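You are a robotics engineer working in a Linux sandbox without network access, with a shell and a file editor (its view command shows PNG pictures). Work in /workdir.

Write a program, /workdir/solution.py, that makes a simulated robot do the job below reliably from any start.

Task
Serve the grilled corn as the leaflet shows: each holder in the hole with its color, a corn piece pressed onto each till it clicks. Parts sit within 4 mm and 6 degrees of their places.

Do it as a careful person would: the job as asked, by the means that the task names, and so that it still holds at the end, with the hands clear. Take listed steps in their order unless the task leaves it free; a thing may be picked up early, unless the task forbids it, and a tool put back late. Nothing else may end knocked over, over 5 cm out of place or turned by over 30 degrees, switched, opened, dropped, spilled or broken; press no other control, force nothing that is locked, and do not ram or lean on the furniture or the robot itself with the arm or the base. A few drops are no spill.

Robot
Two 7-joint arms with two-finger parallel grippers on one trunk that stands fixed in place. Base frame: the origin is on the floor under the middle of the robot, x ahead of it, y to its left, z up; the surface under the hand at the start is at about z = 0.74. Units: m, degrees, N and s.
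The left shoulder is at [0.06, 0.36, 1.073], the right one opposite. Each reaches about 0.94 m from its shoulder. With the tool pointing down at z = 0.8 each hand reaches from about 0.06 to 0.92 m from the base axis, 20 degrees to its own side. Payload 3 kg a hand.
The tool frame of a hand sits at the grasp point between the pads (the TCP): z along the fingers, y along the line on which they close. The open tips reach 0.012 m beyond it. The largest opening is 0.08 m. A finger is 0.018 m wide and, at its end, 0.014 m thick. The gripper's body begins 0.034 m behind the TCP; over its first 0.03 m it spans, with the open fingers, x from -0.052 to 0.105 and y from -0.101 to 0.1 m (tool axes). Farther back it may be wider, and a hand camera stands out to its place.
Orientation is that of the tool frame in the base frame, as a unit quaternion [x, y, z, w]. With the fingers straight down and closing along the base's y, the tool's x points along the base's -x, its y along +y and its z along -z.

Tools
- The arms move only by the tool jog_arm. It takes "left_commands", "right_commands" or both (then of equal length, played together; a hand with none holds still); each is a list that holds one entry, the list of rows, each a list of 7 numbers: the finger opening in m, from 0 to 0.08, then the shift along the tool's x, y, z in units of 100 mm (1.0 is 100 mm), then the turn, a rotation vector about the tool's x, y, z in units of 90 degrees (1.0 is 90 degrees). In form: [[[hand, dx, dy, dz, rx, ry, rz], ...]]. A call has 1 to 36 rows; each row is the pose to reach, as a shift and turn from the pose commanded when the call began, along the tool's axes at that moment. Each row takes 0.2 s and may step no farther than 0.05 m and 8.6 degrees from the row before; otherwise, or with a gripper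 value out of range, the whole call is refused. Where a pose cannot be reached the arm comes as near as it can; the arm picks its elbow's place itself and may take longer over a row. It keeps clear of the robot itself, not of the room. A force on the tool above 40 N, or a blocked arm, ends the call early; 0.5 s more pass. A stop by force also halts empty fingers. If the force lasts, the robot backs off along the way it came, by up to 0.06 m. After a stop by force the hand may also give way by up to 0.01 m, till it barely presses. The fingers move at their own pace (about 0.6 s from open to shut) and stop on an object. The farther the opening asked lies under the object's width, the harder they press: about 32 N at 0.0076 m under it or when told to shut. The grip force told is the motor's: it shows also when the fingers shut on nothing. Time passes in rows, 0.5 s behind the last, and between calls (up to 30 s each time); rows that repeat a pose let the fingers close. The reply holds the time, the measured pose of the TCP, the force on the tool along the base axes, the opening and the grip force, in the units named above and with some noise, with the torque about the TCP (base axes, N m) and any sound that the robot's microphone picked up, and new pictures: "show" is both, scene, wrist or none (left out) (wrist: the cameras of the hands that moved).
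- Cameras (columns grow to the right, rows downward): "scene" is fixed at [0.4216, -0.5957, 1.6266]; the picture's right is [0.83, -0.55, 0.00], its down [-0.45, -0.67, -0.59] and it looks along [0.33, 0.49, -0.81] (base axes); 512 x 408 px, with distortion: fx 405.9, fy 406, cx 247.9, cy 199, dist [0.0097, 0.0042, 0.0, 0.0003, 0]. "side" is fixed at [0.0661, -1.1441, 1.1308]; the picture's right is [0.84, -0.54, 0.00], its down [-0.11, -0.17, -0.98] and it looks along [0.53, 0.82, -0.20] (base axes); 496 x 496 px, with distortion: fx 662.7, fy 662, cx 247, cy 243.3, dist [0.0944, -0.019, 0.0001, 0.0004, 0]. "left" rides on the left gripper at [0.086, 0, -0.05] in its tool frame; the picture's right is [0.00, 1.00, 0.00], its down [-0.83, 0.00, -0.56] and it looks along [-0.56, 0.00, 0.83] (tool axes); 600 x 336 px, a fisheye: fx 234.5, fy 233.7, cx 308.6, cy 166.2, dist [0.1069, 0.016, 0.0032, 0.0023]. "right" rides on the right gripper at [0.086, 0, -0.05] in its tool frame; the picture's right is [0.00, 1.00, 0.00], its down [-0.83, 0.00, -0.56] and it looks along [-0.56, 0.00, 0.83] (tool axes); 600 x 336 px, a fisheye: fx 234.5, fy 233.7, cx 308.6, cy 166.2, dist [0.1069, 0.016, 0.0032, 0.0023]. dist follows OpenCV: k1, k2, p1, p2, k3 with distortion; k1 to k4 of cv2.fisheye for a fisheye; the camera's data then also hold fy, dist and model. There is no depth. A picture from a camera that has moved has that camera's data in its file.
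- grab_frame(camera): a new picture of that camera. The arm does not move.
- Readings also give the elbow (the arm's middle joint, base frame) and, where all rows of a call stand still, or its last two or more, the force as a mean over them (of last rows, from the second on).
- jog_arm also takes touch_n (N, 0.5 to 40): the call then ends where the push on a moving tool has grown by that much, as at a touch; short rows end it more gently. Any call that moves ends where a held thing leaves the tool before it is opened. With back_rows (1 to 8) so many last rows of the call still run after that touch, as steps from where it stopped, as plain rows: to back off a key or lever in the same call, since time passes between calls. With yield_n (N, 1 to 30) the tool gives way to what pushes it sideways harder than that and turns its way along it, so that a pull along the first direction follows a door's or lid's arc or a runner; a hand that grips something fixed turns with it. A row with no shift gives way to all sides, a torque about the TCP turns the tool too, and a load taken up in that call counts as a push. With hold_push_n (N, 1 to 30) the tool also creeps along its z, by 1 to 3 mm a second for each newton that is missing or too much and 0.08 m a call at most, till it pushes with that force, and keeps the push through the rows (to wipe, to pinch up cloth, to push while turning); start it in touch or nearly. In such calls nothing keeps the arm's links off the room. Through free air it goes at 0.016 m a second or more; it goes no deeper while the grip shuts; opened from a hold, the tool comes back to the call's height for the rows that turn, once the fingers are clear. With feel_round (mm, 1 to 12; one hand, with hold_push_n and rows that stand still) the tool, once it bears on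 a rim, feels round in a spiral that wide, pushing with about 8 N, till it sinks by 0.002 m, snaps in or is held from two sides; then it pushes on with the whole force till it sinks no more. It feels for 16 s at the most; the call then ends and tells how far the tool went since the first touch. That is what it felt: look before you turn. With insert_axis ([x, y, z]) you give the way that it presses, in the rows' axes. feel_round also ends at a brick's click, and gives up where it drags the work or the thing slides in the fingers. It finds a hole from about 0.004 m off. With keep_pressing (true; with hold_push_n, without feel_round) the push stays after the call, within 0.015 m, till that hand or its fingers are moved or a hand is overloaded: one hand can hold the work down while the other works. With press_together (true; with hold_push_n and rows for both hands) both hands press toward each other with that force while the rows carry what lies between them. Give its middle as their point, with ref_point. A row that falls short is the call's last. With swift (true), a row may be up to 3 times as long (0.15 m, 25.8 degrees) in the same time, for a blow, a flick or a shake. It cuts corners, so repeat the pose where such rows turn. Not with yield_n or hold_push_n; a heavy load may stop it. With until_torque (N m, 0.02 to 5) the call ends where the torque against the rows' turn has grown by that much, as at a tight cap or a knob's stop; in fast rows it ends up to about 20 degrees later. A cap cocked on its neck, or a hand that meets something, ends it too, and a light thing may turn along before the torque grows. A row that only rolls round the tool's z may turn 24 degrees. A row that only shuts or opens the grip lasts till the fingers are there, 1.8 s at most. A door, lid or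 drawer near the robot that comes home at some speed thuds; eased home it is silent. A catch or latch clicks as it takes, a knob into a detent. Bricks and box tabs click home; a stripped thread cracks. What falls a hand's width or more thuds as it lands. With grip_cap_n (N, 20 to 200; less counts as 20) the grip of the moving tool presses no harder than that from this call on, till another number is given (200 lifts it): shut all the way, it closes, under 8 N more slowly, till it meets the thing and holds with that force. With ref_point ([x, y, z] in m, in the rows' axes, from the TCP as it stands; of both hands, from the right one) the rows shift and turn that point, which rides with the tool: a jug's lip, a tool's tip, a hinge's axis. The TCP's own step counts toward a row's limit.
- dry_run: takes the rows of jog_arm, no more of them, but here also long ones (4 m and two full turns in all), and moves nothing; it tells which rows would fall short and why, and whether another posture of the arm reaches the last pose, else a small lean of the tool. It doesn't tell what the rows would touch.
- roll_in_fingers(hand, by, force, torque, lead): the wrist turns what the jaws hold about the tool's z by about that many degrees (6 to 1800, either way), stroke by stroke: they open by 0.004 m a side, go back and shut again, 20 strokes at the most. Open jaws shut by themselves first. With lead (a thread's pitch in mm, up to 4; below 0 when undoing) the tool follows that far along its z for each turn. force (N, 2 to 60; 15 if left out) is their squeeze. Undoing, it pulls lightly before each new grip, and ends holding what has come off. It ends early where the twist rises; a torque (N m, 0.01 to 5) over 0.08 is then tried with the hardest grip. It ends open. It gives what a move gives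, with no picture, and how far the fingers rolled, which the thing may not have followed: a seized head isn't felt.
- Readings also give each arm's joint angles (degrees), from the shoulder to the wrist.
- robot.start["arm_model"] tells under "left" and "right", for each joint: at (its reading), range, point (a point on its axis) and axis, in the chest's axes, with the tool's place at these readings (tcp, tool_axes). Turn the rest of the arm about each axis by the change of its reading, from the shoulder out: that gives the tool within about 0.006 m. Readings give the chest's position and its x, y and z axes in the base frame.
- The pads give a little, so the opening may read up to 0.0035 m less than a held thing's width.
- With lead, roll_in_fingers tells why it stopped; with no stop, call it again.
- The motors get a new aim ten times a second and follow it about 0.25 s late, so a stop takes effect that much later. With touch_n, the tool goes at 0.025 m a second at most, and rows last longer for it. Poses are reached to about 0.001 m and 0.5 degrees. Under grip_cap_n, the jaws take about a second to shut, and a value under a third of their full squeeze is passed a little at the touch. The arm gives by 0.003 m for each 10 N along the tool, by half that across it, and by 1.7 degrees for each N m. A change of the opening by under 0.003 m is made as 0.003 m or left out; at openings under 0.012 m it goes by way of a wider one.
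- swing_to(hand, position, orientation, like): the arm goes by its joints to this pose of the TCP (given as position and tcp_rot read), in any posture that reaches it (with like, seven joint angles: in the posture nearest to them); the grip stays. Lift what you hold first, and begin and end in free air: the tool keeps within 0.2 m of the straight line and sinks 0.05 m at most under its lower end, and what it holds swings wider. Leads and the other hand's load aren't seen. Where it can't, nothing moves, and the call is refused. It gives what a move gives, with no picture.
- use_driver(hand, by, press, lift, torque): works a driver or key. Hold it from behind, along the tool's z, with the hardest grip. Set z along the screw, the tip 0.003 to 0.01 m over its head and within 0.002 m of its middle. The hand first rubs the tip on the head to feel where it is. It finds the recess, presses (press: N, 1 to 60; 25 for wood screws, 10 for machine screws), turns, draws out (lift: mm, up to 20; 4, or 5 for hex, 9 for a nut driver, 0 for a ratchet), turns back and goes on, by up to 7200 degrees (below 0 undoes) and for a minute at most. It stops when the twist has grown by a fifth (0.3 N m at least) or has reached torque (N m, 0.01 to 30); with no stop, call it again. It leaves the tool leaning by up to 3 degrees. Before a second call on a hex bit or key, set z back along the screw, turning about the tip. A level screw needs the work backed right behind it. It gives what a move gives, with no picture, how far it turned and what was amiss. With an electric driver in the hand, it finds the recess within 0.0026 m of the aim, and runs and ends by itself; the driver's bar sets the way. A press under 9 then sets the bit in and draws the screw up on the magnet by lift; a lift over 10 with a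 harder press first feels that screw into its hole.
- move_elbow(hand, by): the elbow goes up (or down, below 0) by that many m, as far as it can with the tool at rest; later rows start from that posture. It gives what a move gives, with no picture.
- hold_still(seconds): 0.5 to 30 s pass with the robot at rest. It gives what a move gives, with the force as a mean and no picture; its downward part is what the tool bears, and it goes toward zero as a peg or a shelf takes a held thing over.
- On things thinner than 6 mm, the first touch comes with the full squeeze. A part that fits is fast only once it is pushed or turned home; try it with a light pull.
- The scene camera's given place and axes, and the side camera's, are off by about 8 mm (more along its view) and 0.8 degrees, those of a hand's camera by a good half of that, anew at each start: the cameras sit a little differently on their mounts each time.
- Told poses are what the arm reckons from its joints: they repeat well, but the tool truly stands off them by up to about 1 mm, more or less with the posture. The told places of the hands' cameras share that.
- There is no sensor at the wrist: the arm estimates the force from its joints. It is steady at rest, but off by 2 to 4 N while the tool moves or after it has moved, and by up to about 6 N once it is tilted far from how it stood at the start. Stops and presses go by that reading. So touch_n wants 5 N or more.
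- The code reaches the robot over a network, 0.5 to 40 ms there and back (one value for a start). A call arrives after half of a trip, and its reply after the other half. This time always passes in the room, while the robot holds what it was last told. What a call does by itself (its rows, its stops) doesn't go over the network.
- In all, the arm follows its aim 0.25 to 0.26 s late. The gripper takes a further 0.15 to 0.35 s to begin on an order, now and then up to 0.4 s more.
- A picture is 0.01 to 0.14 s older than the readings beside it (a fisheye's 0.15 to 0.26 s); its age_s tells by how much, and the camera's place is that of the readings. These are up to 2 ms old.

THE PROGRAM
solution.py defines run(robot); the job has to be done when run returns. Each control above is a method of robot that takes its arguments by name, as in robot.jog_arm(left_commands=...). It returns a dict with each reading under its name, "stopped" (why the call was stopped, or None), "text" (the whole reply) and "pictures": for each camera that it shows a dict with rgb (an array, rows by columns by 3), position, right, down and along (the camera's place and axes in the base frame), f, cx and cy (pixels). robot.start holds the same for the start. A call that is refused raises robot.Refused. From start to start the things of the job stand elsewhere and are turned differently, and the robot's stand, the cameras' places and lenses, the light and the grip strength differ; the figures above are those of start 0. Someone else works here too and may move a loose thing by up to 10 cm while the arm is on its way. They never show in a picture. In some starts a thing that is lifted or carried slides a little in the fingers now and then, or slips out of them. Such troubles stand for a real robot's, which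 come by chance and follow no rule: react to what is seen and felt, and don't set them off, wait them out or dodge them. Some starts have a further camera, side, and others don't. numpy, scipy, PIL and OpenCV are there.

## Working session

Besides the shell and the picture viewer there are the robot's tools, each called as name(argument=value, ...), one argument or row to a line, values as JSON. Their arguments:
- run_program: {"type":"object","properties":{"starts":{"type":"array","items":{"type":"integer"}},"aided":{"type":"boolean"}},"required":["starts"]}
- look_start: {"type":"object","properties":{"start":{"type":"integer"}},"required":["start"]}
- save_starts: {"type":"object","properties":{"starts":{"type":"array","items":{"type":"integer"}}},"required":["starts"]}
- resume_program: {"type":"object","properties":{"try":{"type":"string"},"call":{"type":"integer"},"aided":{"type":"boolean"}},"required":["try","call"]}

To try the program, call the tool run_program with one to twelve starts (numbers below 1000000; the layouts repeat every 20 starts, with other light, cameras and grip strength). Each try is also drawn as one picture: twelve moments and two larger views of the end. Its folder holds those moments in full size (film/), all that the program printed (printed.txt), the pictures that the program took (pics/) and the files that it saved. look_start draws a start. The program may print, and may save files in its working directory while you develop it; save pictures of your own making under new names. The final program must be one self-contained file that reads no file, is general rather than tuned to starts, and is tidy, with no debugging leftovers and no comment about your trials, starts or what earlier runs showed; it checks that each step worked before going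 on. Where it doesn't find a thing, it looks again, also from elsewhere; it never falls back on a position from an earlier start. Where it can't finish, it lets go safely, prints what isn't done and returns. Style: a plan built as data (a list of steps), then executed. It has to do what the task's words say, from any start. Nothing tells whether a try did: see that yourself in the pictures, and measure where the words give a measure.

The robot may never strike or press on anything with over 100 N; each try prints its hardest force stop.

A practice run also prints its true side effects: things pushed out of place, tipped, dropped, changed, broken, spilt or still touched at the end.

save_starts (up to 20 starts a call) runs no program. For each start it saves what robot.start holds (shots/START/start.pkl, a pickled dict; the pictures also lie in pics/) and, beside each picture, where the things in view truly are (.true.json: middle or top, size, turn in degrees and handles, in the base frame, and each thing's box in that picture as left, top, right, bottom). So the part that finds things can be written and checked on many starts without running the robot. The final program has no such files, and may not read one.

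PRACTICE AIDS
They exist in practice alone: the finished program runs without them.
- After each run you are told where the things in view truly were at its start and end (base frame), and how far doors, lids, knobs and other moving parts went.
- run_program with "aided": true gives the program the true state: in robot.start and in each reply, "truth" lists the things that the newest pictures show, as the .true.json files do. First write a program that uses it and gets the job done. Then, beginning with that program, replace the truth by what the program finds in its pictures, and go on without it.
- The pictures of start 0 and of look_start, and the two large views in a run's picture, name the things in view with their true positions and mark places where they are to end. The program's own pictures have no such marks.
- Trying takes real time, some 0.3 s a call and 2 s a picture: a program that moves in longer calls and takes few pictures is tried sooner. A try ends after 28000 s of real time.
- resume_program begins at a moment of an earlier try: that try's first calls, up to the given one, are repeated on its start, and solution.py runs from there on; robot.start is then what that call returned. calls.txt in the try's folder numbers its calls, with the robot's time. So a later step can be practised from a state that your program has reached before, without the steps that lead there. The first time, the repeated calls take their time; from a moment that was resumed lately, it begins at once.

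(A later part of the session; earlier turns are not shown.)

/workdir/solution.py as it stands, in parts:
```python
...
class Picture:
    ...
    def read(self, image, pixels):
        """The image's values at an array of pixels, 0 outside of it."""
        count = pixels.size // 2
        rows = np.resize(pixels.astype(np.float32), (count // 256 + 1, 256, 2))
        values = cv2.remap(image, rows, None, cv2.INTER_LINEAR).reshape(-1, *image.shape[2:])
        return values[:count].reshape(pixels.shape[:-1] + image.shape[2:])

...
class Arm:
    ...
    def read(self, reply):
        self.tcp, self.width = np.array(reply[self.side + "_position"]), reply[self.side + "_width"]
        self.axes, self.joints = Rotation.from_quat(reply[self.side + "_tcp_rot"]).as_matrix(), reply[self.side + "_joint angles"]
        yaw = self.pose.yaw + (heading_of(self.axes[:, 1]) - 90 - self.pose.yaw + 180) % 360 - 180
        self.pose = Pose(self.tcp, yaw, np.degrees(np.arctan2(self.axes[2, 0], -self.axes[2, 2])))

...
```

```bash
cd /workdir; cat dev/holderdrop.py; echo ------; cat dev/trace.py; echo -----; cat dev/summ.sh; echo ----; cat dev/rv.py
```

```text
_deliver = Job.deliver; _D = dict(rng=np.random.default_rng(), had=set())
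def _dd(self):
    rng = _D['rng']; load = self.load; arm = load.arm
    if load.part.colour not in _D['had'] and load.hole and (len(_D['had']) == 0 or rng.random() < 0.6):
        _D['had'].add(load.part.colour)
        z = 0.965 if self.done[HOLDER] else 0.955
        arm.move(arm.pose.at_height(z + 0.02))
        a = arm.pose; b = load.place.at_height(z + 0.02); s = rng.uniform(0.15, 0.8)
        p = replace(a.towards(b, s), pitch=rng.choice([-18, 18]))
        if not self.planner().in_reach(arm, p): p = replace(p, pitch=-18)
        arm.move(p)
        if all(apart(q.middle, p.tcp) > 0.09 for q in self.loose + self.seated()): arm.move(p.at_height(0.90))
        _w('   !! DROP', load.part.colour, arm.tcp * 1000)
        arm.fingers(0.06); arm.still(3)
        raise Slip('dropped')
    _D['had'].add(load.part.colour)
    return _deliver(self)
_dd.__name__ = 'deliver'; Job.deliver = _dd
_fill = Job.fill
def _fl(self, shape, hole):
    if shape is HOLDER: _fill(self, shape, hole)
_fl.__name__ = 'fill'; Job.fill = _fl
Job.report = lambda self: print(len(self.done[HOLDER]), 'holders in')
------


# ---------------------------------------------------------------- development trace (not part of the final program)
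import pickle as _pk, time as _time, traceback as _tb
np.set_printoptions(suppress=True, precision=1, linewidth=200)
_LOG = open('trace.txt', 'w'); _PICS = []; _S = dict(truth=[], t=0, n=0)
def _w(*a): print('%5.0f #%d' % (_S['t'], _S['n']), *a, file=_LOG, flush=True)
def _true(part):
    key = 'piece' if part.shape is CORN else 'stand' if part.shape is RING else part.colour + ' corn'
    T = [t for t in _S['truth'] if key in t['name']]
    if not T: return None
    if part.shape is RING:
        H = Stand(at_height(T[0]['centre'], STAND_TOP), T[0]['yaw']).place(HOLES); h = min(H, key=lambda h: apart(h, part.foot)); return 'err %s' % ((part.foot - h) * 1000)
    t = min(T, key=lambda t: np.linalg.norm(part.middle - t['centre']))
    return 'err %s tilt %s/%.0f' % ((part.middle - t['centre']) * 1000, t.get('tilt'), angle_between(part.axis, UP))
def _p(p): return None if p is None else '%s@%s%s sc %.2f %s' % (p.colour, p.middle * 1000, ' L%.0f' % heading_of(p.axis) if p.lying else ' INV' if p.axis[2] < 0 else '', p.score, _true(p) or '')
def note(tag, *a):
    if tag == 'cal': _w(tag, a[0].side, 'misfit %.2f' % a[1], a[0].camera.mount[:3] * 1000, a[2].centre * 1000, '%.1f' % a[2].yaw, a[2].colours, '%.2f' % a[3])
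    elif tag in ('stock', 'again'): _w(tag, a[0].stand.centre * 1000, '%.1f' % a[0].stand.yaw, *['\n            ' + _p(p) for p in a[0].loose])
    elif tag == 'transfer': t = a[0]; _w('TRANSFER', t.arm.side, t.part.colour, 'lean', t.grip.lean, 'pick yaw %.0f pitch %.0f' % (t.pick.yaw, t.pick.pitch), '->', t.hole, t.goal.middle * 1000, 'lying' if t.goal.lying else '')
    elif tag == 'seated' and a[2].score < -0.5: pass
    elif tag in ('sight', 'mark', 'moved', 'seated'): _w(' ', tag, _p(a[2]), 'shift', (a[2].middle - a[1].middle) * 1000, *['%.2f' % x for x in a[3:]])
    elif tag == 'there': _w(' ', tag, _p(a[2]), a[2] and (a[2].middle - a[1].middle) * 1000)
    elif tag == 'held':
        g = Grip.of(a[2], a[0].tcp, a[0].axes); _w(' ', tag, _p(a[2]), 'dfoot', (np.array(g.foot) - a[1].grip.foot) * 1000, 'dlean %.1f' % (g.lean - a[1].grip.lean), 'NOM', _true(a[1].grip.holding(a[1].part, a[0].tcp, a[0].axes)), 'yaw %.0f' % a[1].arm.pose.yaw)
    elif tag in ('rim', 'insert', 'feel', 'touch', 'press', 'setdown'): _w(' ', tag, (a[0].tcp - a[1].tcp) * 1000, _S['F'], a[2:])
    elif tag == 'ends': _w(' ', tag, a[0], '%.2f' % a[1])
    else: _w(' ', tag, *['%.2f' % x if isinstance(x, (float, np.floating)) else x for x in a])
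    for x in a:
        if isinstance(x, Picture):
            for r in _PICS[::-1]:
                if r['shot'] is x.shot: r['notes'].append((tag, [(p.shape is CORN, p.shape is RING, p.colour, p.foot, p.axis, p.score) for p in a if isinstance(p, Part)])); break
_read = Arm.read
def _r(self, reply):
    _S['t'] = reply['time']; _S['F'] = reply[self.side + '_wrist_force']
    if reply.get('truth') is not None: _S['truth'] = reply['truth']
    out = _read(self, reply)
    print(_S['n'], self.side[0], (self.tcp * 1000).round().astype(int), 'y%.0f p%.0f' % (self.pose.yaw, self.pose.pitch), np.round(reply[self.side + '_joint angles']).astype(int), (np.array(reply[self.side + '_elbow']) * 100).round().astype(int), file=_JL, flush=True)
    return out
_JL = open('joints.txt', 'w')
Arm.read = _r
_jog = Arm.command
def _j(self, rows, **k):
    _S['n'] += 1
    if _S['n'] > 900: raise RuntimeError('too many calls')
    try: reply = _jog(self, rows, **k)
    except Trouble as e: _w('   !!', e, self.tcp * 1000); raise
    heard = [l for l in reply['text'].split('\n') if 'heard' in l and 'snap' not in l]
    if heard or (reply['stopped'] and 'touch_n' not in k and 'feel_round' not in k): _w('   !!', heard, reply['stopped'], self.tcp * 1000)
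    return reply
Arm.command = _j
_look = Arm.look
def _l(self):
    p = _look(self); shot = p.shot
    _PICS.append(dict(shot=shot, side=self.side, cam=self.camera, p=p.tcp, R=p.axes, width=p.opening, truth=_S['truth'], n=_S['n'], notes=[])); return p
Arm.look = _l
_print = print
def print(*a, **k):
    if 'file' in k: return _print(*a, **k)
    _w('PRINT', *a); _print(*a, **k)
    if any(w in str(a) for w in _ABORT): raise RuntimeError('abort')
_ABORT = ('blocked', 'falls short')
_run = run
def run(robot):
    t0 = _time.process_time()
    try: _run(robot)
    except Exception: _w(_tb.format_exc()); raise
    finally:
        _w('cpu %.0f' % (_time.process_time() - t0))
        for r in _PICS:
            c = r.pop('cam'); r['mount'], r['gain'] = c.mount, c.gain
            r['shot'] = dict(r['shot'], rgb=None)
        _pk.dump(_PICS, open('log.pkl', 'wb'))
-----
#!/bin/bash
# summary of the newest batch
cd /workdir/runs; b=${1:-$(ls | tail -1 | cut -d_ -f1)}
for d in ${b}_*; do echo "== $d $(tail -1 $d/trace.txt)"; grep -E "PRINT|!!|moved|feel|ends|Error|TRANSFER.*(None|lean -?[1-9])" $d/trace.txt | cut -c1-${2:-130} | head -${3:-14}; done
----
from ev import *
def runlog(run):
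    d=glob.glob(f'/workdir/runs/*{run}')[-1] if not os.path.isdir('/workdir/runs/'+run) else '/workdir/runs/'+run
    L=pickle.load(open(d+'/log.pkl','rb'))
    F=sorted([f for f in glob.glob(d+'/pics/*.png') if not os.path.basename(f).startswith('000')],key=lambda f:int(os.path.basename(f).split('_')[0]))
    for r,f in zip(L,F): r['file']=f
    return {r['n']:r for r in L}
def pic(r):
    cam=Camera(); cam.mount,cam.gain=r['mount'],r['gain']
    shot=dict(r['shot'],rgb=cv2.imread(r['file'])[...,::-1].copy())
    return Picture(shot,cam,r['p'],r['R'],r['width'])
def parts(r,last=True):
    out=[]
    for tag,P in r['notes']:
        for c,ring,col,foot,axis,sc in (P[-1:] if last else P): out.append(Part(CORN if c else RING if ring else HOLDER,col,foot,axis,sc))
    return out
def truepart(r,col):
    t=[t for t in r['truth'] if col+' corn' in t['name']][0]; return Part(HOLDER,col,np.array(t['centre'])-.057*UP,UP)
if __name__=='__main__':
    L=runlog(sys.argv[1]); sc=float(sys.argv[3]); ims=[]
    for n in sys.argv[4:]:
        r=L[int(n)]; im=draw(pic(r),parts(r),sc); cv2.putText(im,n,(5,20),0,.7,(255,255,255),2); ims.append(im)
    mont(ims,'../view/a.png',int(sys.argv[2]),1)
```

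```bash
cd /workdir; cat src/b_vision.py
```

```text
# ---------------------------------------------------------------- pictures

# Hue, its spread and the least saturation.
HUES = {"red": (358, 9, 0.43), "green": (128, 42, 0.25), "blue": (219, 17, 0.30), "purple": (282, 34, 0.18),
        "wood": (17, 8, 0.20), "yellow": (47, 10, 0.50), "lemon": (58, 12, 0.22)}


def ramp(x, low, high):
    return np.clip((x - low) / (high - low), 0, 1)


def with_round_holes_filled(found):
    contours, tree = cv2.findContours((found > 0.8).astype(np.uint8), cv2.RETR_CCOMP, cv2.CHAIN_APPROX_NONE)
    for i, contour in enumerate(contours):
        if tree[0, i, 3] >= 0 and cv2.contourArea(contour) > 0.8 * cv2.contourArea(cv2.convexHull(contour)):
            cv2.fillPoly(found, [contour], 1.0)
    return found


class Camera:
    """What is learnt about a hand camera: its colour cast, and how it truly sits on its mount."""

    def __init__(self):
        self.gain = None
        self.mount = np.zeros(6)    # shift (m) and turn (rad) in the camera's own axes

    def balance(self, rgb):
        """Scales the colours so that the grey table looks grey."""
        rgb = rgb.astype(np.float32) / 255
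        if self.gain is None:
            hsv = cv2.cvtColor(rgb, cv2.COLOR_RGB2HSV)
            self.gain = 0.65 / np.median(rgb[(hsv[..., 1] < 0.2) & (hsv[..., 2] > 0.3)], axis=0)
        return rgb * self.gain


class Picture:
    def __init__(self, shot, camera, tcp, axes, opening):
        self.shot, self.camera, self.tcp, self.axes, self.opening = shot, camera, tcp, axes, opening
        self.rgb = camera.balance(shot["rgb"])
        self.maps, self.stand = {}, None
        self.clear = self.unhidden()

    def pose(self):
        told = np.array([self.shot[k] for k in ("right", "down", "along")])
        mount = self.camera.mount
        return self.shot["position"] + mount[:3] @ told, cv2.Rodrigues(mount[3:])[0] @ told

    def project(self, points):
        position, axes = self.pose()
        local = (points - position) @ axes.T
        radius = np.hypot(local[..., 0], local[..., 1]) + 1e-9
        angle = np.arctan2(radius, local[..., 2])
        bent = angle * np.polyval([*self.shot["dist"][3::-1], 1.0], angle * angle)
        scale = (bent / radius)[..., None] * [self.shot["f"], self.shot["fy"]]
        return local[..., :2] * scale + [self.shot["cx"], self.shot["cy"]]

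    def unhidden(self):
        """1 where the picture shows the room, 0 outside the lens and on the hand's own fingers."""
        mask = np.zeros(self.rgb.shape[:2], np.uint8)
        cv2.circle(mask, (round(self.shot["cx"]), round(self.shot["cy"])), round(1.2 * self.shot["f"]), 1, -1)
        for corners in box_corners(hand_boxes(self.opening)[:4]):
            pixels = self.project(self.tcp + corners @ self.axes.T)
            cv2.fillConvexPoly(mask, cv2.convexHull(pixels.round().astype(np.int32)), 0)
        mask[-25:] = 0
        return cv2.erode(mask, np.ones((5, 5)), borderValue=0).astype(np.float32)

    def without(self, parts, stand=None):
        """The picture with these parts, and with what lies behind the stand, left out of all matches."""
        rest = copy.copy(self)
        rest.clear, rest.stand = self.clear.copy(), stand
        for ball in (ball for part in parts for ball in part.balls()):
            points = ball[:3] + ball[3] * np.concatenate([level(np.arange(0, 360, 30)), [UP, -UP]])
            cv2.fillConvexPoly(rest.clear, cv2.convexHull(self.project(points).round().astype(np.int32)), 0)
        return rest

    def map(self, colour):
        """How much each pixel looks like the colour, from 0 to 1."""
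        if colour not in self.maps:
            rgb = cv2.GaussianBlur(self.rgb, (0, 0), 0.6)
            hue, saturation, value = cv2.split(cv2.cvtColor(rgb, cv2.COLOR_RGB2HSV))
            not_lilac = ramp((rgb[..., ::2].min(-1) - rgb[..., 1]) / (value + 0.01), 0.06, 0.03)
            if colour == "white":
                found = ramp(saturation, 0.42, 0.30) * ramp(value, 0.28, 0.42) * (1 - self.map("wood")) * not_lilac
            elif colour == "table":
                found = ramp(saturation, 0.40, 0.28) * ramp(value, 0.26, 0.34) * ramp(value, 0.95, 0.85) * not_lilac
            elif colour == "corn":    # where it is over-exposed it looks lemon; its pale core counts too
                glare = ramp(self.shot["rgb"][..., 0].astype(np.float32), 232, 246)
                found = with_round_holes_filled(np.maximum(self.map("yellow"), glare * self.map("lemon")))
            elif colour == "kernels":
                found = np.log(value + 0.05) - cv2.GaussianBlur(np.log(value + 0.05), (0, 0), 6)
            elif colour == "bright":    # white, and lighter than what lies around it
                found = self.map("white") * ramp(cv2.morphologyEx(value, cv2.MORPH_TOPHAT, np.ones((21, 21))) / (value + 0.01), 0.08, 0.18)
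            elif colour == "dark":
                found = ramp(value, 0.36, 0.24) * ramp(saturation * value, 0.12, 0.07)
            else:
                centre, spread, least = HUES[colour]
                found = (ramp(np.abs((hue - centre + 180) % 360 - 180), spread + 6, spread)
                         * ramp(saturation, least, least + 0.15) * ramp(saturation * value, 0.04, 0.09))
            self.maps[colour] = found.astype(np.float32)
        return self.maps[colour]

    def read(self, image, pixels):
        """The image's values at an array of pixels, 0 outside of it."""
        count = pixels.size // 2
        rows = np.resize(pixels.astype(np.float32), (count // 256 + 1, 256, 2))
        values = cv2.remap(image, rows, None, cv2.INTER_LINEAR).reshape(-1, *image.shape[2:])
        return values[:count].reshape(pixels.shape[:-1] + image.shape[2:])

    def shows(self, points, pixels):
        """Whether points, which fall on these pixels, are in view."""
        shown = self.read(self.clear, pixels)
        if self.stand is not None:
            eye = self.pose()[0]
            at_top = eye + (points - eye) * (STAND_TOP - eye[2]) / np.minimum(points[..., 2:] - eye[2], -0.001)
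            shown = shown * ~(self.stand.covers(at_top) & (points[..., 2] < STAND_TOP - 0.005))
        return shown

    def seen(self, colour, points):
        """The colour's map at an array of points, and whether they are in view."""
        pixels = self.project(points)
        return self.read(self.map(colour), pixels), self.shows(points, pixels)


def table_grid(step, z, area=WORK_AREA):
    x, y = np.meshgrid(np.arange(*area[0], step), np.arange(*area[1], step))
    return np.stack([x, y, np.full_like(x, z)], -1)


def seen_in_all(pictures, colour, points):
    """The colour's map at the points, as a mean over the pictures that show them."""
    found, shown = np.array([picture.seen(colour, points) for picture in pictures]).swapaxes(0, 1)
    return (found * shown).sum(0) / (shown.sum(0) + 0.05)


def seen_around(pictures, colour, centres, radius):
    return seen_in_all(pictures, colour, centres[:, None] + radius * level(np.arange(0, 360, 45))).mean(1)


# ---------------------------------------------------------------- matching outlines

def outline(shape, feet, axes, eye):
    """For many poses of a shape: points of its outline as seen from eye, the way out, and which count."""
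    feet, axes = feet[:, None], axes[:, None]
    towards = eye - feet
    front = towards - dot(towards, axes) * axes
    reach = np.linalg.norm(front, axis=-1, keepdims=True) + 1e-9
    front = front / reach
    side = np.cross(axes, front)
    around = (np.arange(20)[:, None] + 0.5) * np.pi / 10
    radial = np.cos(around) * front + np.sin(around) * side
    points, ways, counts = [], [], []
    for height, radius, face in shape.rims:
        points.append(feet + height * axes + radius * radial)
        across, along = dot(eye - points[-1], radial), dot(eye - points[-1], axes)
        ways.append(np.sign(along) * unit(along * radial - across * axes))
        counts.append(across * along * face <= 0)
    if shape.sides:
        height, radius = np.array(shape.sides).T[..., None]
        sine = np.minimum(radius / reach, 1)
        for sign in (-1, 1):
            ways.append(sine * front + sign * np.sqrt(1 - sine ** 2) * side)
            points.append(feet + height * axes + radius * ways[-1])
            counts.append(sine < 1)
    return np.concatenate(points, 1), np.concatenate(ways, 1), np.concatenate(counts, 1)[..., 0]


def match(pictures, part, feet, axes, margin, above=0.0):
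    """For each pose of the part: how well its outline's points fit (1 each at best), and how many are in view.

    A margin of some pixels compares the colours inside and outside the outline; margin 0 rates
    the contrast right on it. What lies under the height `above` is hidden.
    """
    total, weight = 0.0, 0.0
    for picture in pictures:
        eye = picture.pose()[0]
        points, ways, counts = outline(part.shape, feet, axes, eye)
        pixels = picture.project(points)
        normals = unit(picture.project(points + 0.0005 * ways) - pixels)
        counts = counts * (points[..., 2] > above) * picture.shows(points, pixels)
        colour, offsets = picture.map(part.colour), max(margin, 1.0) * normals
        inside = picture.read(colour, pixels - max(margin, 2.0) * normals)
        contrast = np.linalg.norm(picture.read(picture.rgb, pixels + offsets) - picture.read(picture.rgb, pixels - offsets), axis=-1)
        if margin:
            same = ramp(contrast, 0.3, 0.08) if part.colour == "white" else picture.read(colour, pixels + offsets)
            fit = inside * (2 - 0.7 * same) - 1
        else:
            fit = (0.2 + 0.8 * inside) * np.tanh(2.5 * contrast)
        total, weight = total + (fit * counts).sum(1), weight + counts.sum(1)
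    return total, weight


def rating(pictures, part, feet, axes, margin, above=0.0):
    """The mean fit of the outline; poses that are hardly in view rate low."""
    total, weight = match(pictures, part, feet, axes, margin, above)
    return total / np.maximum(weight, 22)


def pixel_size(pictures, point):
    return min(np.linalg.norm(picture.pose()[0] - point) / picture.shot["f"] for picture in pictures)


def search(score, count, span, widest):
    """Coarse-to-fine search over `count` amounts from -1 to 1, where 1 is `span` pixels."""
    steps = 9 if count < 3 else 7
    grid = np.array(list(itertools.product(np.linspace(-1, 1, steps), repeat=count)))
    best, scale = np.zeros(count), 1.0
    while scale * span > 0.15:
        margin = 0 if scale * span < 2.5 else min(max(scale * span / 3, 2.5), widest)
        amounts = best + scale * grid
        best, scale = amounts[score(amounts, margin).argmax()], scale * 0.4
    return best


def refine(pictures, part, shifts, turns=(), pivot=None, above=0.0, stiffness=0.0):
    """The pose near the part's that fits best. Shifts and turns (rotation vectors) span the search."""
    pivot = part.middle if pivot is None else pivot
    shifts, turns = np.reshape(shifts, (-1, 3)), np.reshape(turns, (-1, 3))
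    pixel = pixel_size(pictures, part.middle)
    widest = max(0.7 * min(abs(rim[1]) for rim in part.shape.rims) / pixel, 1.5)

    def poses(amounts):
        rotations = Rotation.from_rotvec(amounts[:, len(shifts):] @ turns, degrees=True)
        return pivot + amounts[:, :len(shifts)] @ shifts + rotations.apply(part.foot - pivot), rotations.apply(part.axis)

    def score(amounts, margin):
        return match(pictures, part, *poses(amounts), margin, above)[0] - stiffness * np.sum(amounts ** 2, 1)

    best = search(score, len(shifts) + len(turns), np.linalg.norm(shifts, axis=1).max() / pixel, widest)
    feet, axes = poses(best[None])
    margin = min(widest, max(3.0, 0.0025 / pixel))
    return replace(part, foot=feet[0], axis=axes[0], score=rating(pictures, part, feet, axes, margin, above)[0])


def on_table(reach):
    return reach * np.eye(3)[:2]


# ---------------------------------------------------------------- the stand

def locate_stand(pictures, yaws=range(0, 360, 5)):
    """The score and the pose at which a wooden top with five coloured rings fits best."""
    step, half = 0.006, 31
    grid = table_grid(step, STAND_TOP, ((0.2, 1.05), (-0.7, 0.7)))
    wood = seen_in_all(pictures, "wood", grid)
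    paint = np.max([seen_in_all(pictures, colour, grid) for colour in COLOURS], axis=0)
    offsets = table_grid(1, 0, ((-half, half + 1),) * 2) * step
    best = (-np.inf, None)
    for yaw in yaws:
        local = offsets @ turn(UP, yaw)
        beyond = np.maximum(np.abs(local[..., 0]) - STAND_LENGTH / 2, np.abs(local[..., 1]) - STAND_WIDTH / 2)
        from_hole = np.linalg.norm(local[:, :, None] - HOLES, axis=-1).min(-1)
        rings, top, border = (from_hole > 0.007) & (from_hole < 0.019), (beyond < 0) & (from_hole > 0.023), abs(beyond - 0.014) < 0.01
        rings, top, border = (mask.astype(np.float32) / mask.sum() for mask in (rings, top, border))
        scores = (cv2.filter2D(wood, -1, top - rings - 0.5 * border, borderType=cv2.BORDER_CONSTANT)
                  + cv2.filter2D(paint, -1, rings - top, borderType=cv2.BORDER_CONSTANT))
        if scores.max() > best[0]:
            best = (scores.max(), Stand(grid.reshape(-1, 3)[scores.argmax()], yaw))
    return best


def refine_stand(pictures, stand, done):
    """The score and the pose near the given one at which the stand, with what is on it, fits best."""
    parts = [stand.seat(CORN, hole, "corn") if hole in done[CORN]
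             else replace(stand.seat(HOLDER, hole, hole), shape=HOLDER_IN_RING) if hole in done[HOLDER]
             else stand.ring(hole) for hole in COLOURS]

    def score(amounts, margin):
        rotations = Rotation.from_rotvec(amounts[:, 2:] * 6 * UP, degrees=True)
        centres, axes = stand.centre + amounts[:, :2] @ on_table(0.012), np.tile(UP, (len(amounts), 1))
        return sum(match(pictures, part, centres + rotations.apply(part.foot - stand.centre), axes, margin)[0] for part in parts)

    best = search(score, 3, 0.012 / pixel_size(pictures, stand.centre), 3.0)
    return score(best[None], 3.0)[0], replace(stand, centre=stand.centre + best[:2] @ on_table(0.012), yaw=stand.yaw + 6 * best[2])


def ring_colours(pictures, stand):
    """The colour of each hole's ring."""
    shares = np.array([seen_around(pictures, colour, stand.place(HOLES), 0.013) for colour in COLOURS]).T
    return tuple(COLOURS[i] for i in linear_sum_assignment(-shares)[1])


def sight_rings(picture, stand, reach):
    """The rings that are plain to see near their expected places, as (hole's number, ring)."""
    rings = [refine([picture], stand.ring(colour), on_table(reach)) for colour in stand.colours]
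    return [(i, ring) for i, ring in enumerate(rings) if ring.score > 0.7
            and picture.seen("wood", ring.foot + 0.02 * level(np.arange(0, 360, 30))[None])[1].min() > 0.9]


def calibrate(camera, pictures, stand):
    """Fits the camera's mount and the stand's pose to several views; also gives the misfit in pixels."""
    sightings = []

    def misfit(x):
        camera.mount = x[:6]
        holes = Stand(x[6:9], x[9]).place(HOLES)
        errors = [(picture.project(holes[numbers]) - pixels).ravel() for picture, numbers, pixels in sightings]
        return np.concatenate([*errors, x[:3] / 0.02, x[3:6] / 0.025, [(x[8] - STAND_TOP) / 0.001]])

    for reach in (0.016, 0.005):
        sightings.clear()
        for picture in pictures:
            rings = sight_rings(picture, stand, reach)
            if rings:
                sightings.append((picture, [i for i, _ in rings], picture.project(np.array([r.foot for _, r in rings]))))
        if sum(len(numbers) for _, numbers, _ in sightings) < 12:
            return stand, np.inf
        fit = least_squares(misfit, [*camera.mount, *stand.centre, stand.yaw], loss="soft_l1", f_scale=0.5,
                            x_scale=[0.001] * 9 + [0.1])
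        camera.mount, stand = fit.x[:6], replace(stand, centre=fit.x[6:9], yaw=fit.x[9])
    return stand, np.percentile(np.abs(fit.fun[:-7]), 85)


# ---------------------------------------------------------------- holders and corn

def resting(shape, spots, heading=None):
    """Feet and axes of a shape that stands, or lies along a heading, with its probe over spots of a floor."""
    if heading is None:
        return spots, np.broadcast_to(UP, spots.shape)
    axis, height = (level(heading), 0.0235) if shape is CORN else (unit(level(heading) + 0.08 * UP), 0.012)
    return spots + height * UP - shape.probe[0] * axis, np.broadcast_to(axis, spots.shape)


def on_black_tray(pictures, spots):
    return seen_around(pictures, "dark", spots, 0.02) > 0.4


def sunk(part):
    """How deep a holder stands in a socket or a hole."""
    if part.shape is HOLDER and not part.lying:
        for bottom, top in ((TRAY_FLOOR, SOCKET_TOP), (STAND_TOP - HOLE_DEPTH, STAND_TOP)):
            if abs(part.foot[2] - bottom) < 0.003:
                return top - bottom
    return 0.0


def in_shadow(part):
    """A lying holder shows little colour in the shadow of the hand that comes for it."""
    return part.shape is HOLDER and part.lying


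def hidden_under(part):
    """Under this height a standing holder is inside something, or takes on the colour of its floor."""
    return part.foot[2] + max(1.1 * sunk(part), 0.02) if part.shape is HOLDER and not part.lying else 0.0


def settle(pictures, part, reach):
    """Refines the pose of a part that rests on something."""
    return refine(pictures, part, on_table(reach), [14 * UP] if part.lying else [], above=hidden_under(part))


def settle_propped(pictures, part):
    """The part as it is or, if that fits better, propped up on something like the rim of a tray."""
    if part.score > 0.88 or not (part.lying or part.shape is CORN):
        return part
    middle, axis, half, chance = part.middle, part.axis, part.shape.length / 2, np.random.default_rng(0)
    for spread in 0.005 * 0.8 ** np.arange(9):
        middles, axes = middle + chance.normal(0, spread, (200, 3)), unit(axis + chance.normal(0, 35 * spread, (200, 3)))
        best = np.argsort(-rating(pictures, part, middles - half * axes, axes, 2.0))[:10]
        middle, axis = middles[best].mean(0), unit(axes[best].mean(0))
    propped = settle(pictures, replace(part, foot=middle - half * axis, axis=axis), 0.002)
    return propped if propped.score > part.score + 0.03 and propped.leaning and middle[2] > part.middle[2] - 0.003 else part


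def overlap(a, b):
    first, second = a.balls(), b.balls()
    distances = np.linalg.norm(first[:, None, :3] - second[:, :3], axis=-1)
    return np.any(distances < 0.72 * (first[:, 3:] + second[:, 3]))


def distinct(parts, most):
    """The best parts that match well enough and do not overlap."""
    found = []
    for part in sorted(parts, key=lambda p: -p.score):
        if part.score > 0.55 and not any(overlap(part, other) for other in found):
            found.append(part)
    return found[:most]


def guesses(pictures, shape, colour, floor, headings):
    """The best poses over the spots of a floor: standing (the heading None) or lying along the headings."""
    height, radius = shape.probe
    feet, axes = resting(shape, floor, headings[0])
    centres, key = feet + height * axes, "bright" if colour == "white" else colour
    likely = seen_in_all(pictures, key, centres + radius * level(0)) > 0.3
    likely[likely] = seen_around(pictures, key, centres[likely], radius) > 0.45
    for heading in headings:
        feet, axes = resting(shape, floor[likely], heading)
        feet = feet[seen_in_all(pictures, colour, feet + 0.03 * axes) > 0.4]
        if len(feet):
            model = Part(shape, colour, feet[0], axes[0])
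            scores = rating(pictures, model, feet, axes[:len(feet)], 3.0 if shape is CORN else 2.0, hidden_under(model))
            yield from (replace(model, foot=feet[i], score=scores[i]) for i in np.argsort(-scores)[:400] if scores[i] > 0.1)


def find_parts(pictures, shape, colour, floor, most, lying=True):
    """Candidates for the parts of one colour that rest on a floor. A lying corn piece may be end for end."""
    left = list(guesses(pictures, shape, colour, floor, [None]))
    if lying:
        left += guesses(pictures, shape, colour, floor, range(0, 180, 15) if shape is CORN else range(0, 360, 10))
    left.sort(key=lambda guess: -guess.score)
    tried = []
    while left and len(tried) < 2 * most + 2:
        guess = left[0]
        tried.append(settle_propped(pictures, settle(pictures, guess, 0.008)))
        left = [g for g in left if g.lying != guess.lying or apart(g.middle, guess.middle) > 0.028]
    return tried


def spike_darkness(pictures, holder):
    """How much darker a holder's spike looks than what lies on both sides of it."""
    spike, darkness = holder.at(np.linspace(0.086, 0.106, 6)[:, None]), []
    for picture in pictures:
        if picture.shows(spike, picture.project(spike)).all():
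            across = unit(np.cross(holder.axis, picture.pose()[0] - holder.foot))
            pixels = picture.project(spike + np.linspace(-0.006, 0.006, 9)[:, None, None] * across)
            light = picture.read(picture.rgb, pixels).max(-1) + 0.01
            darkness.append(np.median(1 - light[2:-2].min(0) / light[[0, -1]].min(0)))
    return np.mean(darkness or [0.0])


def close_under_fingers(picture, holder):
    """Whether the top of a held holder's head is dark from the finger tips, as it is unless it has slid."""
    closing, around = picture.axes[:, 1], np.linspace(-0.6, 0.6, 9)[:, None]
    radial = np.cos(around) * np.cross(holder.axis, closing) + np.sin(around) * closing
    tops = holder.at(HEAD_TOP + np.linspace(-0.002, 0.002, 5)[:, None, None])
    face, wall = (picture.read(picture.rgb, picture.project(tops + offsets)).max(-1)
                  for offsets in (0.009 * radial, 0.012 * radial - 0.0035 * holder.axis))
    return np.percentile(face / (wall + 0.001), 80, axis=1).min() < 0.6


def holder_in_hand(picture, holder, knocked):
    """The pose of a held holder, which may have slid down between the pads or, if knocked, swung about them.

    The rims tell that; the flanks only tell the place along the line on which the fingers close.
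    """
    def fit(slid, swung, play):
        swing = turn(closing, swung)
        rims = replace(holder, shape=replace(HOLDER, sides=()), axis=swing @ holder.axis,
                       foot=picture.tcp + swing @ (holder.at(-slid) - picture.tcp))
        rims = refine([picture], rims, [0.0004 * play * np.cross(closing, rims.axis), 0.003 * rims.axis],
                      [play * closing], picture.tcp, stiffness=1.0)
        return refine([picture], replace(rims, shape=HOLDER), [0.002 * closing])

    def end_fits(part):
        end = replace(part, shape=replace(HOLDER, rims=HOLDER.rims[:1], sides=()))
        total, weight = match([picture], end, part.foot[None], part.axis[None], 4.0)
        return total[0] > 0.85 * weight[0]

    closing = picture.axes[:, 1]
    best = fit(0, 0, 2.5)
    if knocked and not end_fits(best):
        swings = (fit(0, swung, 2.5) for swung in range(-20, 21, 4))
        return max(filter(end_fits, swings), key=lambda part: part.score, default=best)
    if close_under_fingers(picture, holder):
        return best
    slides = HEAD_TOP + np.arange(0.02, 0.046, 0.005) - np.dot(picture.tcp - holder.foot, holder.axis)
    for play in (0.3, 3):
        if best.score < 0.9:    # the plainer explanation stands unless another fits clearly better
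            other = max((fit(slid, 0, play) for slid in slides), key=lambda part: part.score)
            best = other if other.score > best.score + 0.04 else best
    return best


def corn_in_hand(picture, before, corn):
    """The pose of a held corn piece, from its kernels as the picture before the grip showed them."""
    def pattern(of, points):
        pixels = of.project(of.tcp + points @ of.axes.T)
        values = of.read(of.map("kernels"), pixels)
        return unit(values - values.mean(-1, keepdims=True))

    foot, axis = (corn.foot - before.tcp) @ before.axes, corn.axis @ before.axes
    eye, closing = (before.pose()[0] - before.tcp) @ before.axes - foot, np.array([0.0, 1.0, 0.0])
    front, across = unit(eye - np.dot(eye, axis) * axis), np.cross(closing, axis)
    height, around = (grid.reshape(-1, 1) for grid in np.meshgrid(np.arange(0.003, 0.07, 0.0016), np.arange(-0.7, 0.71, 0.1)))
    points = foot + height * axis + 0.0225 * (np.cos(around) * front + np.sin(around) * np.cross(axis, front))
    points = points[before.seen("corn", before.tcp + points @ before.axes.T)[1] > 0.9]
    known, ways = pattern(before, points), np.array([axis, closing, across]) / 1000

    def shifted(amounts, what):
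        """Amounts: mm along the piece, along the closing line and across, and degrees about that line."""
        rotations = Rotation.from_rotvec(amounts[:, 3:] * closing, degrees=True).as_matrix()
        return what @ rotations.swapaxes(1, 2) + (amounts[:, :3] @ ways)[:, None]

    def misfit(amounts):
        return np.concatenate([pattern(picture, shifted(amounts[None], points))[0] - known, amounts / [300, 300, 20, 300]])

    grid = np.array(list(itertools.product(np.arange(-30, 6.1, 1.2), np.arange(-4.5, 4.6, 1.5), [0], np.arange(-9, 9.1, 1))))
    likeness = np.concatenate([pattern(picture, shifted(some, points)) @ known for some in np.array_split(grid, 40)])
    firsts = grid[np.argsort(-likeness)[:8]]
    best = min((least_squares(misfit, first, jac=slopes(misfit)) for first in firsts), key=lambda fit: fit.cost)
    ends = shifted(best.x[None], np.array([foot, foot + axis]))[0]
    return replace(corn, foot=picture.tcp + picture.axes @ (ends[0] * [1, 0, 1]), axis=picture.axes @ (ends[1] - ends[0]),
                   score=1 - best.cost)


def slopes(function, step=0.15):
    return lambda x: np.array([function(x + d) - function(x - d) for d in step * np.eye(len(x))]).T / (2 * step)


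def bore_darkness(picture, centre, normal):
    """How much darker the middle of a corn piece's end face is than the core around it."""
    across = unit(np.cross(normal, picture.pose()[0] - centre))
    a, b = np.meshgrid(*[np.arange(-0.012, 0.0121, 0.001)] * 2)
    points = centre + a[..., None] * across + b[..., None] * np.cross(normal, across)
    light = cv2.GaussianBlur(picture.read(picture.rgb, picture.project(points)).mean(-1), (0, 0), 1.2)
    radius = np.hypot(a, b)
    return 1 - light[radius < 0.005].min() / np.median(light[abs(radius - 0.009) < 0.002])
```

```bash
cd /workdir; cat src/*.py dev/trace.py dev/holderdrop.py > solution.py; python3 -c "import ast;ast.parse(open('solution.py').read())"
```

```text
(no output)
```

run_program(
  starts=[0,1,2,3,4,5],
  aided=true,
)

```text
start 0: the program ran to its end; ended at 1338 s after 674 calls; force stops 0; side effects: none; picture: runs/033_start0/film.png
truly, at the start (base frame, m): corn stand middle [0.703, -0.05, 0.763], turned 55.0 degrees; red corn holder middle [0.649, 0.356, 0.801], turned -88.0 degrees; white corn holder middle [0.774, 0.241, 0.801], turned -88.0 degrees; blue corn holder middle [0.654, 0.236, 0.801], turned -88.0 degrees; green corn holder middle [0.768, 0.361, 0.801], turned -88.0 degrees; purple corn holder middle [0.711, 0.298, 0.801], turned -88.0 degrees; grilled corn piece middle [0.784, -0.324, 0.78], turned 90.0 degrees; grilled corn piece middle [0.784, -0.456, 0.78], turned 90.0 degrees; grilled corn piece middle [0.718, -0.39, 0.78], turned 90.0 degrees; grilled corn piece middle [0.652, -0.324, 0.78], turned 90.0 degrees; grilled corn piece middle [0.523, -0.376, 0.764], turned 70.0 degrees; black prep tray middle [0.711, 0.298, 0.752], turned -88.0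 degrees
truly, at the end (base frame, m): corn stand middle [0.703, -0.05, 0.763], turned 55.0 degrees; red corn holder middle [0.614, -0.134, 0.812], turned -128.0 degrees; white corn holder middle [0.69, -0.113, 0.812], turned 66.0 degrees; blue corn holder middle [0.682, -0.036, 0.812], turned -52.0 degrees; green corn holder middle [0.757, -0.015, 0.812], turned -133.0 degrees; purple corn holder middle [0.75, 0.063, 0.812], turned -104.0 degrees; grilled corn piece middle [0.784, -0.324, 0.78], turned 90.0 degrees; grilled corn piece middle [0.784, -0.456, 0.78], turned 90.0 degrees; grilled corn piece middle [0.718, -0.39, 0.78], turned 90.0 degrees; grilled corn piece middle [0.652, -0.324, 0.78], turned 90.0 degrees; grilled corn piece middle [0.523, -0.376, 0.764], turned 70.0 degrees
deliver: dropped
fetch: no way was found to the green hole
fetch: no way was found to the green hole
fetch: no way was found to the green hole
fetch: no way was found to the green hole
fetch: no way was found to the green hole
fetch: no way was found to the green hole
deliver: dropped
deliver: dropped
fetch: the green part is not between the fingers
fetch: the green part is not between the fingers
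fetch: the green part is not between the fingers
fetch: the green part is not between the fingers
fetch: the green part is not between the fingers
fetch: the green part is not between the fingers
5 holders in

start 1: the program ran to its end; ended at 526 s after 303 calls; force stops 0; side effects: none; picture: runs/033_start1/film.png
truly, at the start (base frame, m): corn stand middle [0.631, 0.002, 0.763], turned 169.0 degrees; red corn holder middle [0.621, 0.44, 0.801], turned -98.0 degrees; white corn holder middle [0.723, 0.304, 0.801], turned -98.0 degrees; blue corn holder middle [0.604, 0.321, 0.801], turned -98.0 degrees; green corn holder middle [0.74, 0.423, 0.801], turned -98.0 degrees; purple corn holder middle [0.672, 0.372, 0.801], turned -98.0 degrees; grilled corn piece middle [0.739, -0.197, 0.78], turned 87.0 degrees; grilled corn piece middle [0.731, -0.329, 0.78], turned 87.0 degrees; grilled corn piece middle [0.669, -0.259, 0.78], turned 87.0 degrees; grilled corn piece middle [0.607, -0.189, 0.78], turned 87.0 degrees; grilled corn piece middle [0.593, -0.34, 0.768], turned 145.0 degrees; brown prep tray middle [0.669, -0.259, 0.745], turned -93.0 degrees; black prep tray middle [0.672, 0.372, 0.752], turned -98.0 degrees; napkin middle [0.626, -0.534, 0.757], its own corners [[0.604, -0.535, 0.74], [0.559, -0.607, 0.741], [0.653, -0.536, 0.741], [0.661, -0.41, 0.743]], 23% lying open; corn leaflet middle [0.913, 0.08, 0.873], turned -90.0 degrees
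truly, at the end (base frame, m): corn stand middle [0.631, 0.002, 0.763], turned 169.0 degrees; red corn holder middle [0.744, -0.045, 0.812], turned -75.0 degrees; white corn holder middle [0.695, 0.016, 0.812], turned -122.0 degrees; blue corn holder middle [0.626, -0.022, 0.812], turned -169.0 degrees; green corn holder middle [0.576, 0.038, 0.812], turned -135.0 degrees; purple corn holder middle [0.508, 0.0, 0.812], turned -122.0 degrees; grilled corn piece middle [0.739, -0.197, 0.78], turned 87.0 degrees; grilled corn piece middle [0.731, -0.329, 0.78], turned 87.0 degrees; grilled corn piece middle [0.669, -0.259, 0.78], turned 87.0 degrees; grilled corn piece middle [0.607, -0.189, 0.78], turned 87.0 degrees; grilled corn piece middle [0.593, -0.34, 0.768], turned 145.0 degrees; napkin middle [0.626, -0.534, 0.757], its own corners [[0.604, -0.535, 0.74], [0.559, -0.607, 0.741], [0.653, -0.536, 0.741], [0.661, -0.41, 0.743]], 23% lying open; black prep tray middle [0.672, 0.371, 0.752], turned -98.0 degrees
deliver: dropped
deliver: dropped
5 holders in

start 2: the program ran to its end; ended at 2414 s after 890 calls; force stops 0; side effects: none; picture: runs/033_start2/film.png
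truly, at the start (base frame, m): corn stand middle [0.619, -0.008, 0.763], turned -169.0 degrees; red corn holder middle [0.616, 0.4, 0.801], turned -92.0 degrees; white corn holder middle [0.732, 0.276, 0.801], turned -92.0 degrees; blue corn holder middle [0.612, 0.28, 0.801], turned -92.0 degrees; green corn holder middle [0.736, 0.396, 0.801], turned -92.0 degrees; purple corn holder middle [0.674, 0.338, 0.801], turned -92.0 degrees; grilled corn piece middle [0.739, -0.243, 0.78], turned 84.0 degrees; grilled corn piece middle [0.725, -0.375, 0.78], turned 84.0 degrees; grilled corn piece middle [0.666, -0.302, 0.78], turned 84.0 degrees; grilled corn piece middle [0.608, -0.23, 0.78], turned 84.0 degrees; grilled corn piece middle [0.608, -0.374, 0.768], turned -60.0 degrees; brown prep tray middle [0.666, -0.302, 0.745], turned -96.0 degrees
truly, at the end (base frame, m): corn stand middle [0.619, -0.008, 0.763], turned -169.0 degrees; red corn holder middle [0.76, 0.147, 0.752], turned 131.0 degrees; white corn holder middle [0.643, 0.094, 0.752], turned -101.0 degrees; blue corn holder middle [0.623, -0.033, 0.812], turned -120.0 degrees; green corn holder middle [0.555, 0.005, 0.812], turned -131.0 degrees; purple corn holder middle [0.505, -0.055, 0.812], turned 153.0 degrees; grilled corn piece middle [0.739, -0.243, 0.78], turned 84.0 degrees; grilled corn piece middle [0.725, -0.375, 0.78], turned 84.0 degrees; grilled corn piece middle [0.666, -0.302, 0.78], turned 84.0 degrees; grilled corn piece middle [0.608, -0.23, 0.78], turned 84.0 degrees; grilled corn piece middle [0.608, -0.374, 0.768], turned -60.0 degrees; napkin middle [0.626, -0.634, 0.757], its own corners [[0.604, -0.635, 0.74], [0.558, -0.707, 0.741], [0.653, -0.636, 0.741], [0.661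, -0.51, 0.743]], 23% lying open
deliver: dropped
fetch: no way was found to the red hole
fetch: no way was found to the red hole
fetch: no way was found to the red hole
fetch: no way was found to the red hole
fetch: no way was found to the red hole
fetch: no way was found to the red hole
deliver: dropped
deliver: dropped
deliver: dropped
fetch: no way was found to the red hole
fetch: no way was found to the red hole
fetch: no way was found to the red hole
fetch: no way was found to the red hole
fetch: no way was found to the red hole
fetch: no way was found to the red hole
fetch: no way was found to the red hole
fetch: no white part is in sight
fetch: no way was found to the white hole
fetch: no way was found to the white hole
3 holders in

start 3: the program ran to its end; ended at 1737 s after 780 calls; force stops 0; side effects: none; picture: runs/033_start3/film.png
truly, at the start (base frame, m): corn stand middle [0.623, 0.031, 0.763], turned 77.0 degrees; red corn holder middle [0.569, 0.4, 0.801], turned -76.0 degrees; white corn holder middle [0.714, 0.313, 0.801], turned -76.0 degrees; blue corn holder middle [0.598, 0.284, 0.801], turned -76.0 degrees; green corn holder middle [0.685, 0.43, 0.801], turned -76.0 degrees; purple corn holder middle [0.641, 0.357, 0.801], turned -76.0 degrees; grilled corn piece middle [0.745, -0.23, 0.78], turned 88.0 degrees; grilled corn piece middle [0.741, -0.362, 0.78], turned 88.0 degrees; grilled corn piece middle [0.677, -0.294, 0.78], turned 88.0 degrees; grilled corn piece middle [0.613, -0.225, 0.78], turned 88.0 degrees; grilled corn piece middle [0.459, -0.244, 0.764], turned 163.0 degrees; brown prep tray middle [0.677, -0.294, 0.745], turned -92.0 degrees; black prep tray middle [0.641, 0.357, 0.752],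 turned -76.0 degrees; napkin middle [0.626, -0.584, 0.757], its own corners [[0.604, -0.585, 0.74], [0.559, -0.657, 0.741], [0.653, -0.586, 0.741], [0.661, -0.46, 0.743]], 23% lying open
truly, at the end (base frame, m): corn stand middle [0.623, 0.031, 0.763], turned 77.0 degrees; red corn holder middle [0.66, 0.2, 0.751], turned -92.0 degrees; white corn holder middle [0.635, -0.033, 0.812], turned -97.0 degrees; blue corn holder middle [0.599, 0.037, 0.812], turned -99.0 degrees; green corn holder middle [0.66, 0.084, 0.812], turned -1.0 degrees; purple corn holder middle [0.625, 0.154, 0.812], turned -100.0 degrees; grilled corn piece middle [0.745, -0.23, 0.78], turned 88.0 degrees; grilled corn piece middle [0.741, -0.362, 0.78], turned 88.0 degrees; grilled corn piece middle [0.677, -0.294, 0.78], turned 88.0 degrees; grilled corn piece middle [0.613, -0.225, 0.78], turned 88.0 degrees; grilled corn piece middle [0.459, -0.244, 0.764], turned 163.0 degrees; napkin middle [0.626, -0.584, 0.757], its own corners [[0.604, -0.585, 0.74], [0.559, -0.657, 0.741], [0.653, -0.586, 0.741], [0.661, -0.46, 0.743]], 23% lying open; black prep tray middle [0.642, 0.357, 0.752], turned -76.0 degrees
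deliver: dropped
fetch: the white part is no longer where it was
deliver: dropped
fetch: no way was found to the red hole
fetch: no way was found to the red hole
fetch: no way was found to the red hole
fetch: no way was found to the red hole
fetch: no way was found to the red hole
fetch: no way was found to the red hole
deliver: dropped
deliver: dropped
fetch: no red part is in sight
4 holders in

start 4: the program ran to its end; ended at 706 s after 399 calls; force stops 0; side effects: none; picture: runs/033_start4/film.png
truly, at the start (base frame, m): corn stand middle [0.681, -0.203, 0.763], turned 15.0 degrees; red corn holder middle [0.643, 0.272, 0.801], turned -79.0 degrees; white corn holder middle [0.784, 0.177, 0.801], turned -79.0 degrees; blue corn holder middle [0.666, 0.154, 0.801], turned -79.0 degrees; green corn holder middle [0.761, 0.295, 0.801], turned -79.0 degrees; purple corn holder middle [0.713, 0.224, 0.801], turned -79.0 degrees; grilled corn piece middle [0.784, -0.374, 0.78], turned 90.0 degrees; grilled corn piece middle [0.784, -0.506, 0.78], turned 90.0 degrees; grilled corn piece middle [0.718, -0.44, 0.78], turned 90.0 degrees; grilled corn piece middle [0.652, -0.374, 0.78], turned 90.0 degrees; grilled corn piece middle [0.522, -0.505, 0.764], turned 55.0 degrees; brown prep tray middle [0.718, -0.44, 0.745], turned -90.0 degrees; black prep tray middle [0.713, 0.224, 0.752], turned -79.0 degrees
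truly, at the end (base frame, m): corn stand middle [0.681, -0.203, 0.763], turned 15.0 degrees; red corn holder middle [0.558, -0.21, 0.812], turned -154.0 degrees; white corn holder middle [0.629, -0.243, 0.812], turned -111.0 degrees; blue corn holder middle [0.674, -0.179, 0.812], turned -101.0 degrees; green corn holder middle [0.745, -0.211, 0.812], turned -126.0 degrees; purple corn holder middle [0.79, -0.147, 0.812], turned -130.0 degrees; grilled corn piece middle [0.784, -0.374, 0.78], turned 90.0 degrees; grilled corn piece middle [0.784, -0.506, 0.78], turned 90.0 degrees; grilled corn piece middle [0.718, -0.44, 0.78], turned 90.0 degrees; grilled corn piece middle [0.652, -0.374, 0.78], turned 90.0 degrees; grilled corn piece middle [0.522, -0.505, 0.764], turned 55.0 degrees
truly, parts that move: pink mailer right front ear turns from 90 (shut) to 0 (open) degrees: -0 at the start, -0 to -0 on the way, -0 at the end; pink mailer front wall turns from 90 (shut) to 0 (open) degrees: 0 at the start, 0 to 0 on the way, 0 at the end; pink mailer left front ear turns from 90 (shut) to 0 (open) degrees: -0 at the start, -0 to -0 on the way, -0 at the end
deliver: dropped
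deliver: dropped
fetch: the part slid in the fingers and was put back
5 holders in

start 5: the program ran to its end; ended at 1561 s after 640 calls; force stops 0; side effects: none; picture: runs/033_start5/film.png
truly, at the start (base frame, m): corn stand middle [0.7, 0.026, 0.763], turned 144.0 degrees; red corn holder middle [0.718, 0.414, 0.801], turned -102.0 degrees; white corn holder middle [0.811, 0.272, 0.801], turned -102.0 degrees; blue corn holder middle [0.693, 0.297, 0.801], turned -102.0 degrees; green corn holder middle [0.835, 0.39, 0.801], turned -102.0 degrees; purple corn holder middle [0.764, 0.343, 0.801], turned -102.0 degrees; grilled corn piece middle [0.823, -0.202, 0.78], turned 94.0 degrees; grilled corn piece middle [0.832, -0.333, 0.78], turned 94.0 degrees; grilled corn piece middle [0.762, -0.272, 0.78], turned 94.0 degrees; grilled corn piece middle [0.692, -0.21, 0.78], turned 94.0 degrees; grilled corn piece middle [0.719, -0.348, 0.768], turned 78.0 degrees; brown prep tray middle [0.762, -0.272, 0.745], turned -86.0 degrees; napkin middle [0.726, -0.584, 0.757], its own corners [[0.704, -0.585, 0.74], [0.659, -0.657, 0.741], [0.753, -0.586, 0.741], [0.761, -0.46, 0.743]], 23% lying open; black prep tray middle [0.764, 0.343, 0.752], turned -102.0 degrees
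truly, at the end (base frame, m): corn stand middle [0.7, 0.026, 0.763], turned 144.0 degrees; red corn holder middle [0.783, -0.065, 0.812], turned 73.0 degrees; white corn holder middle [0.779, 0.186, 0.752], turned -104.0 degrees; blue corn holder middle [0.685, 0.006, 0.812], turned -97.0 degrees; green corn holder middle [0.666, 0.081, 0.812], turned -128.0 degrees; purple corn holder middle [0.589, 0.076, 0.812], turned -129.0 degrees; grilled corn piece middle [0.823, -0.202, 0.78], turned 94.0 degrees; grilled corn piece middle [0.832, -0.333, 0.78], turned 94.0 degrees; grilled corn piece middle [0.762, -0.272, 0.78], turned 94.0 degrees; grilled corn piece middle [0.692, -0.21, 0.78], turned 94.0 degrees; grilled corn piece middle [0.719, -0.348, 0.768], turned 78.0 degrees; napkin middle [0.726, -0.584, 0.757], its own corners [[0.704, -0.585, 0.74], [0.659, -0.657, 0.741], [0.753, -0.586, 0.741], [0.761, -0.46, 0.743]], 23% lying open
deliver: dropped
deliver: dropped
fetch: the fingers closed to 0.0000 m on the white part
fetch: no way was found to the white hole
fetch: the fingers closed to 0.0000 m on the white part
fetch: no way was found to the white hole
fetch: the fingers closed to 0.0000 m on the white part
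fetch: no way was found to the white hole
deliver: dropped
fetch: no white part is in sight
fetch: no way was found to the white hole
4 holders in
```

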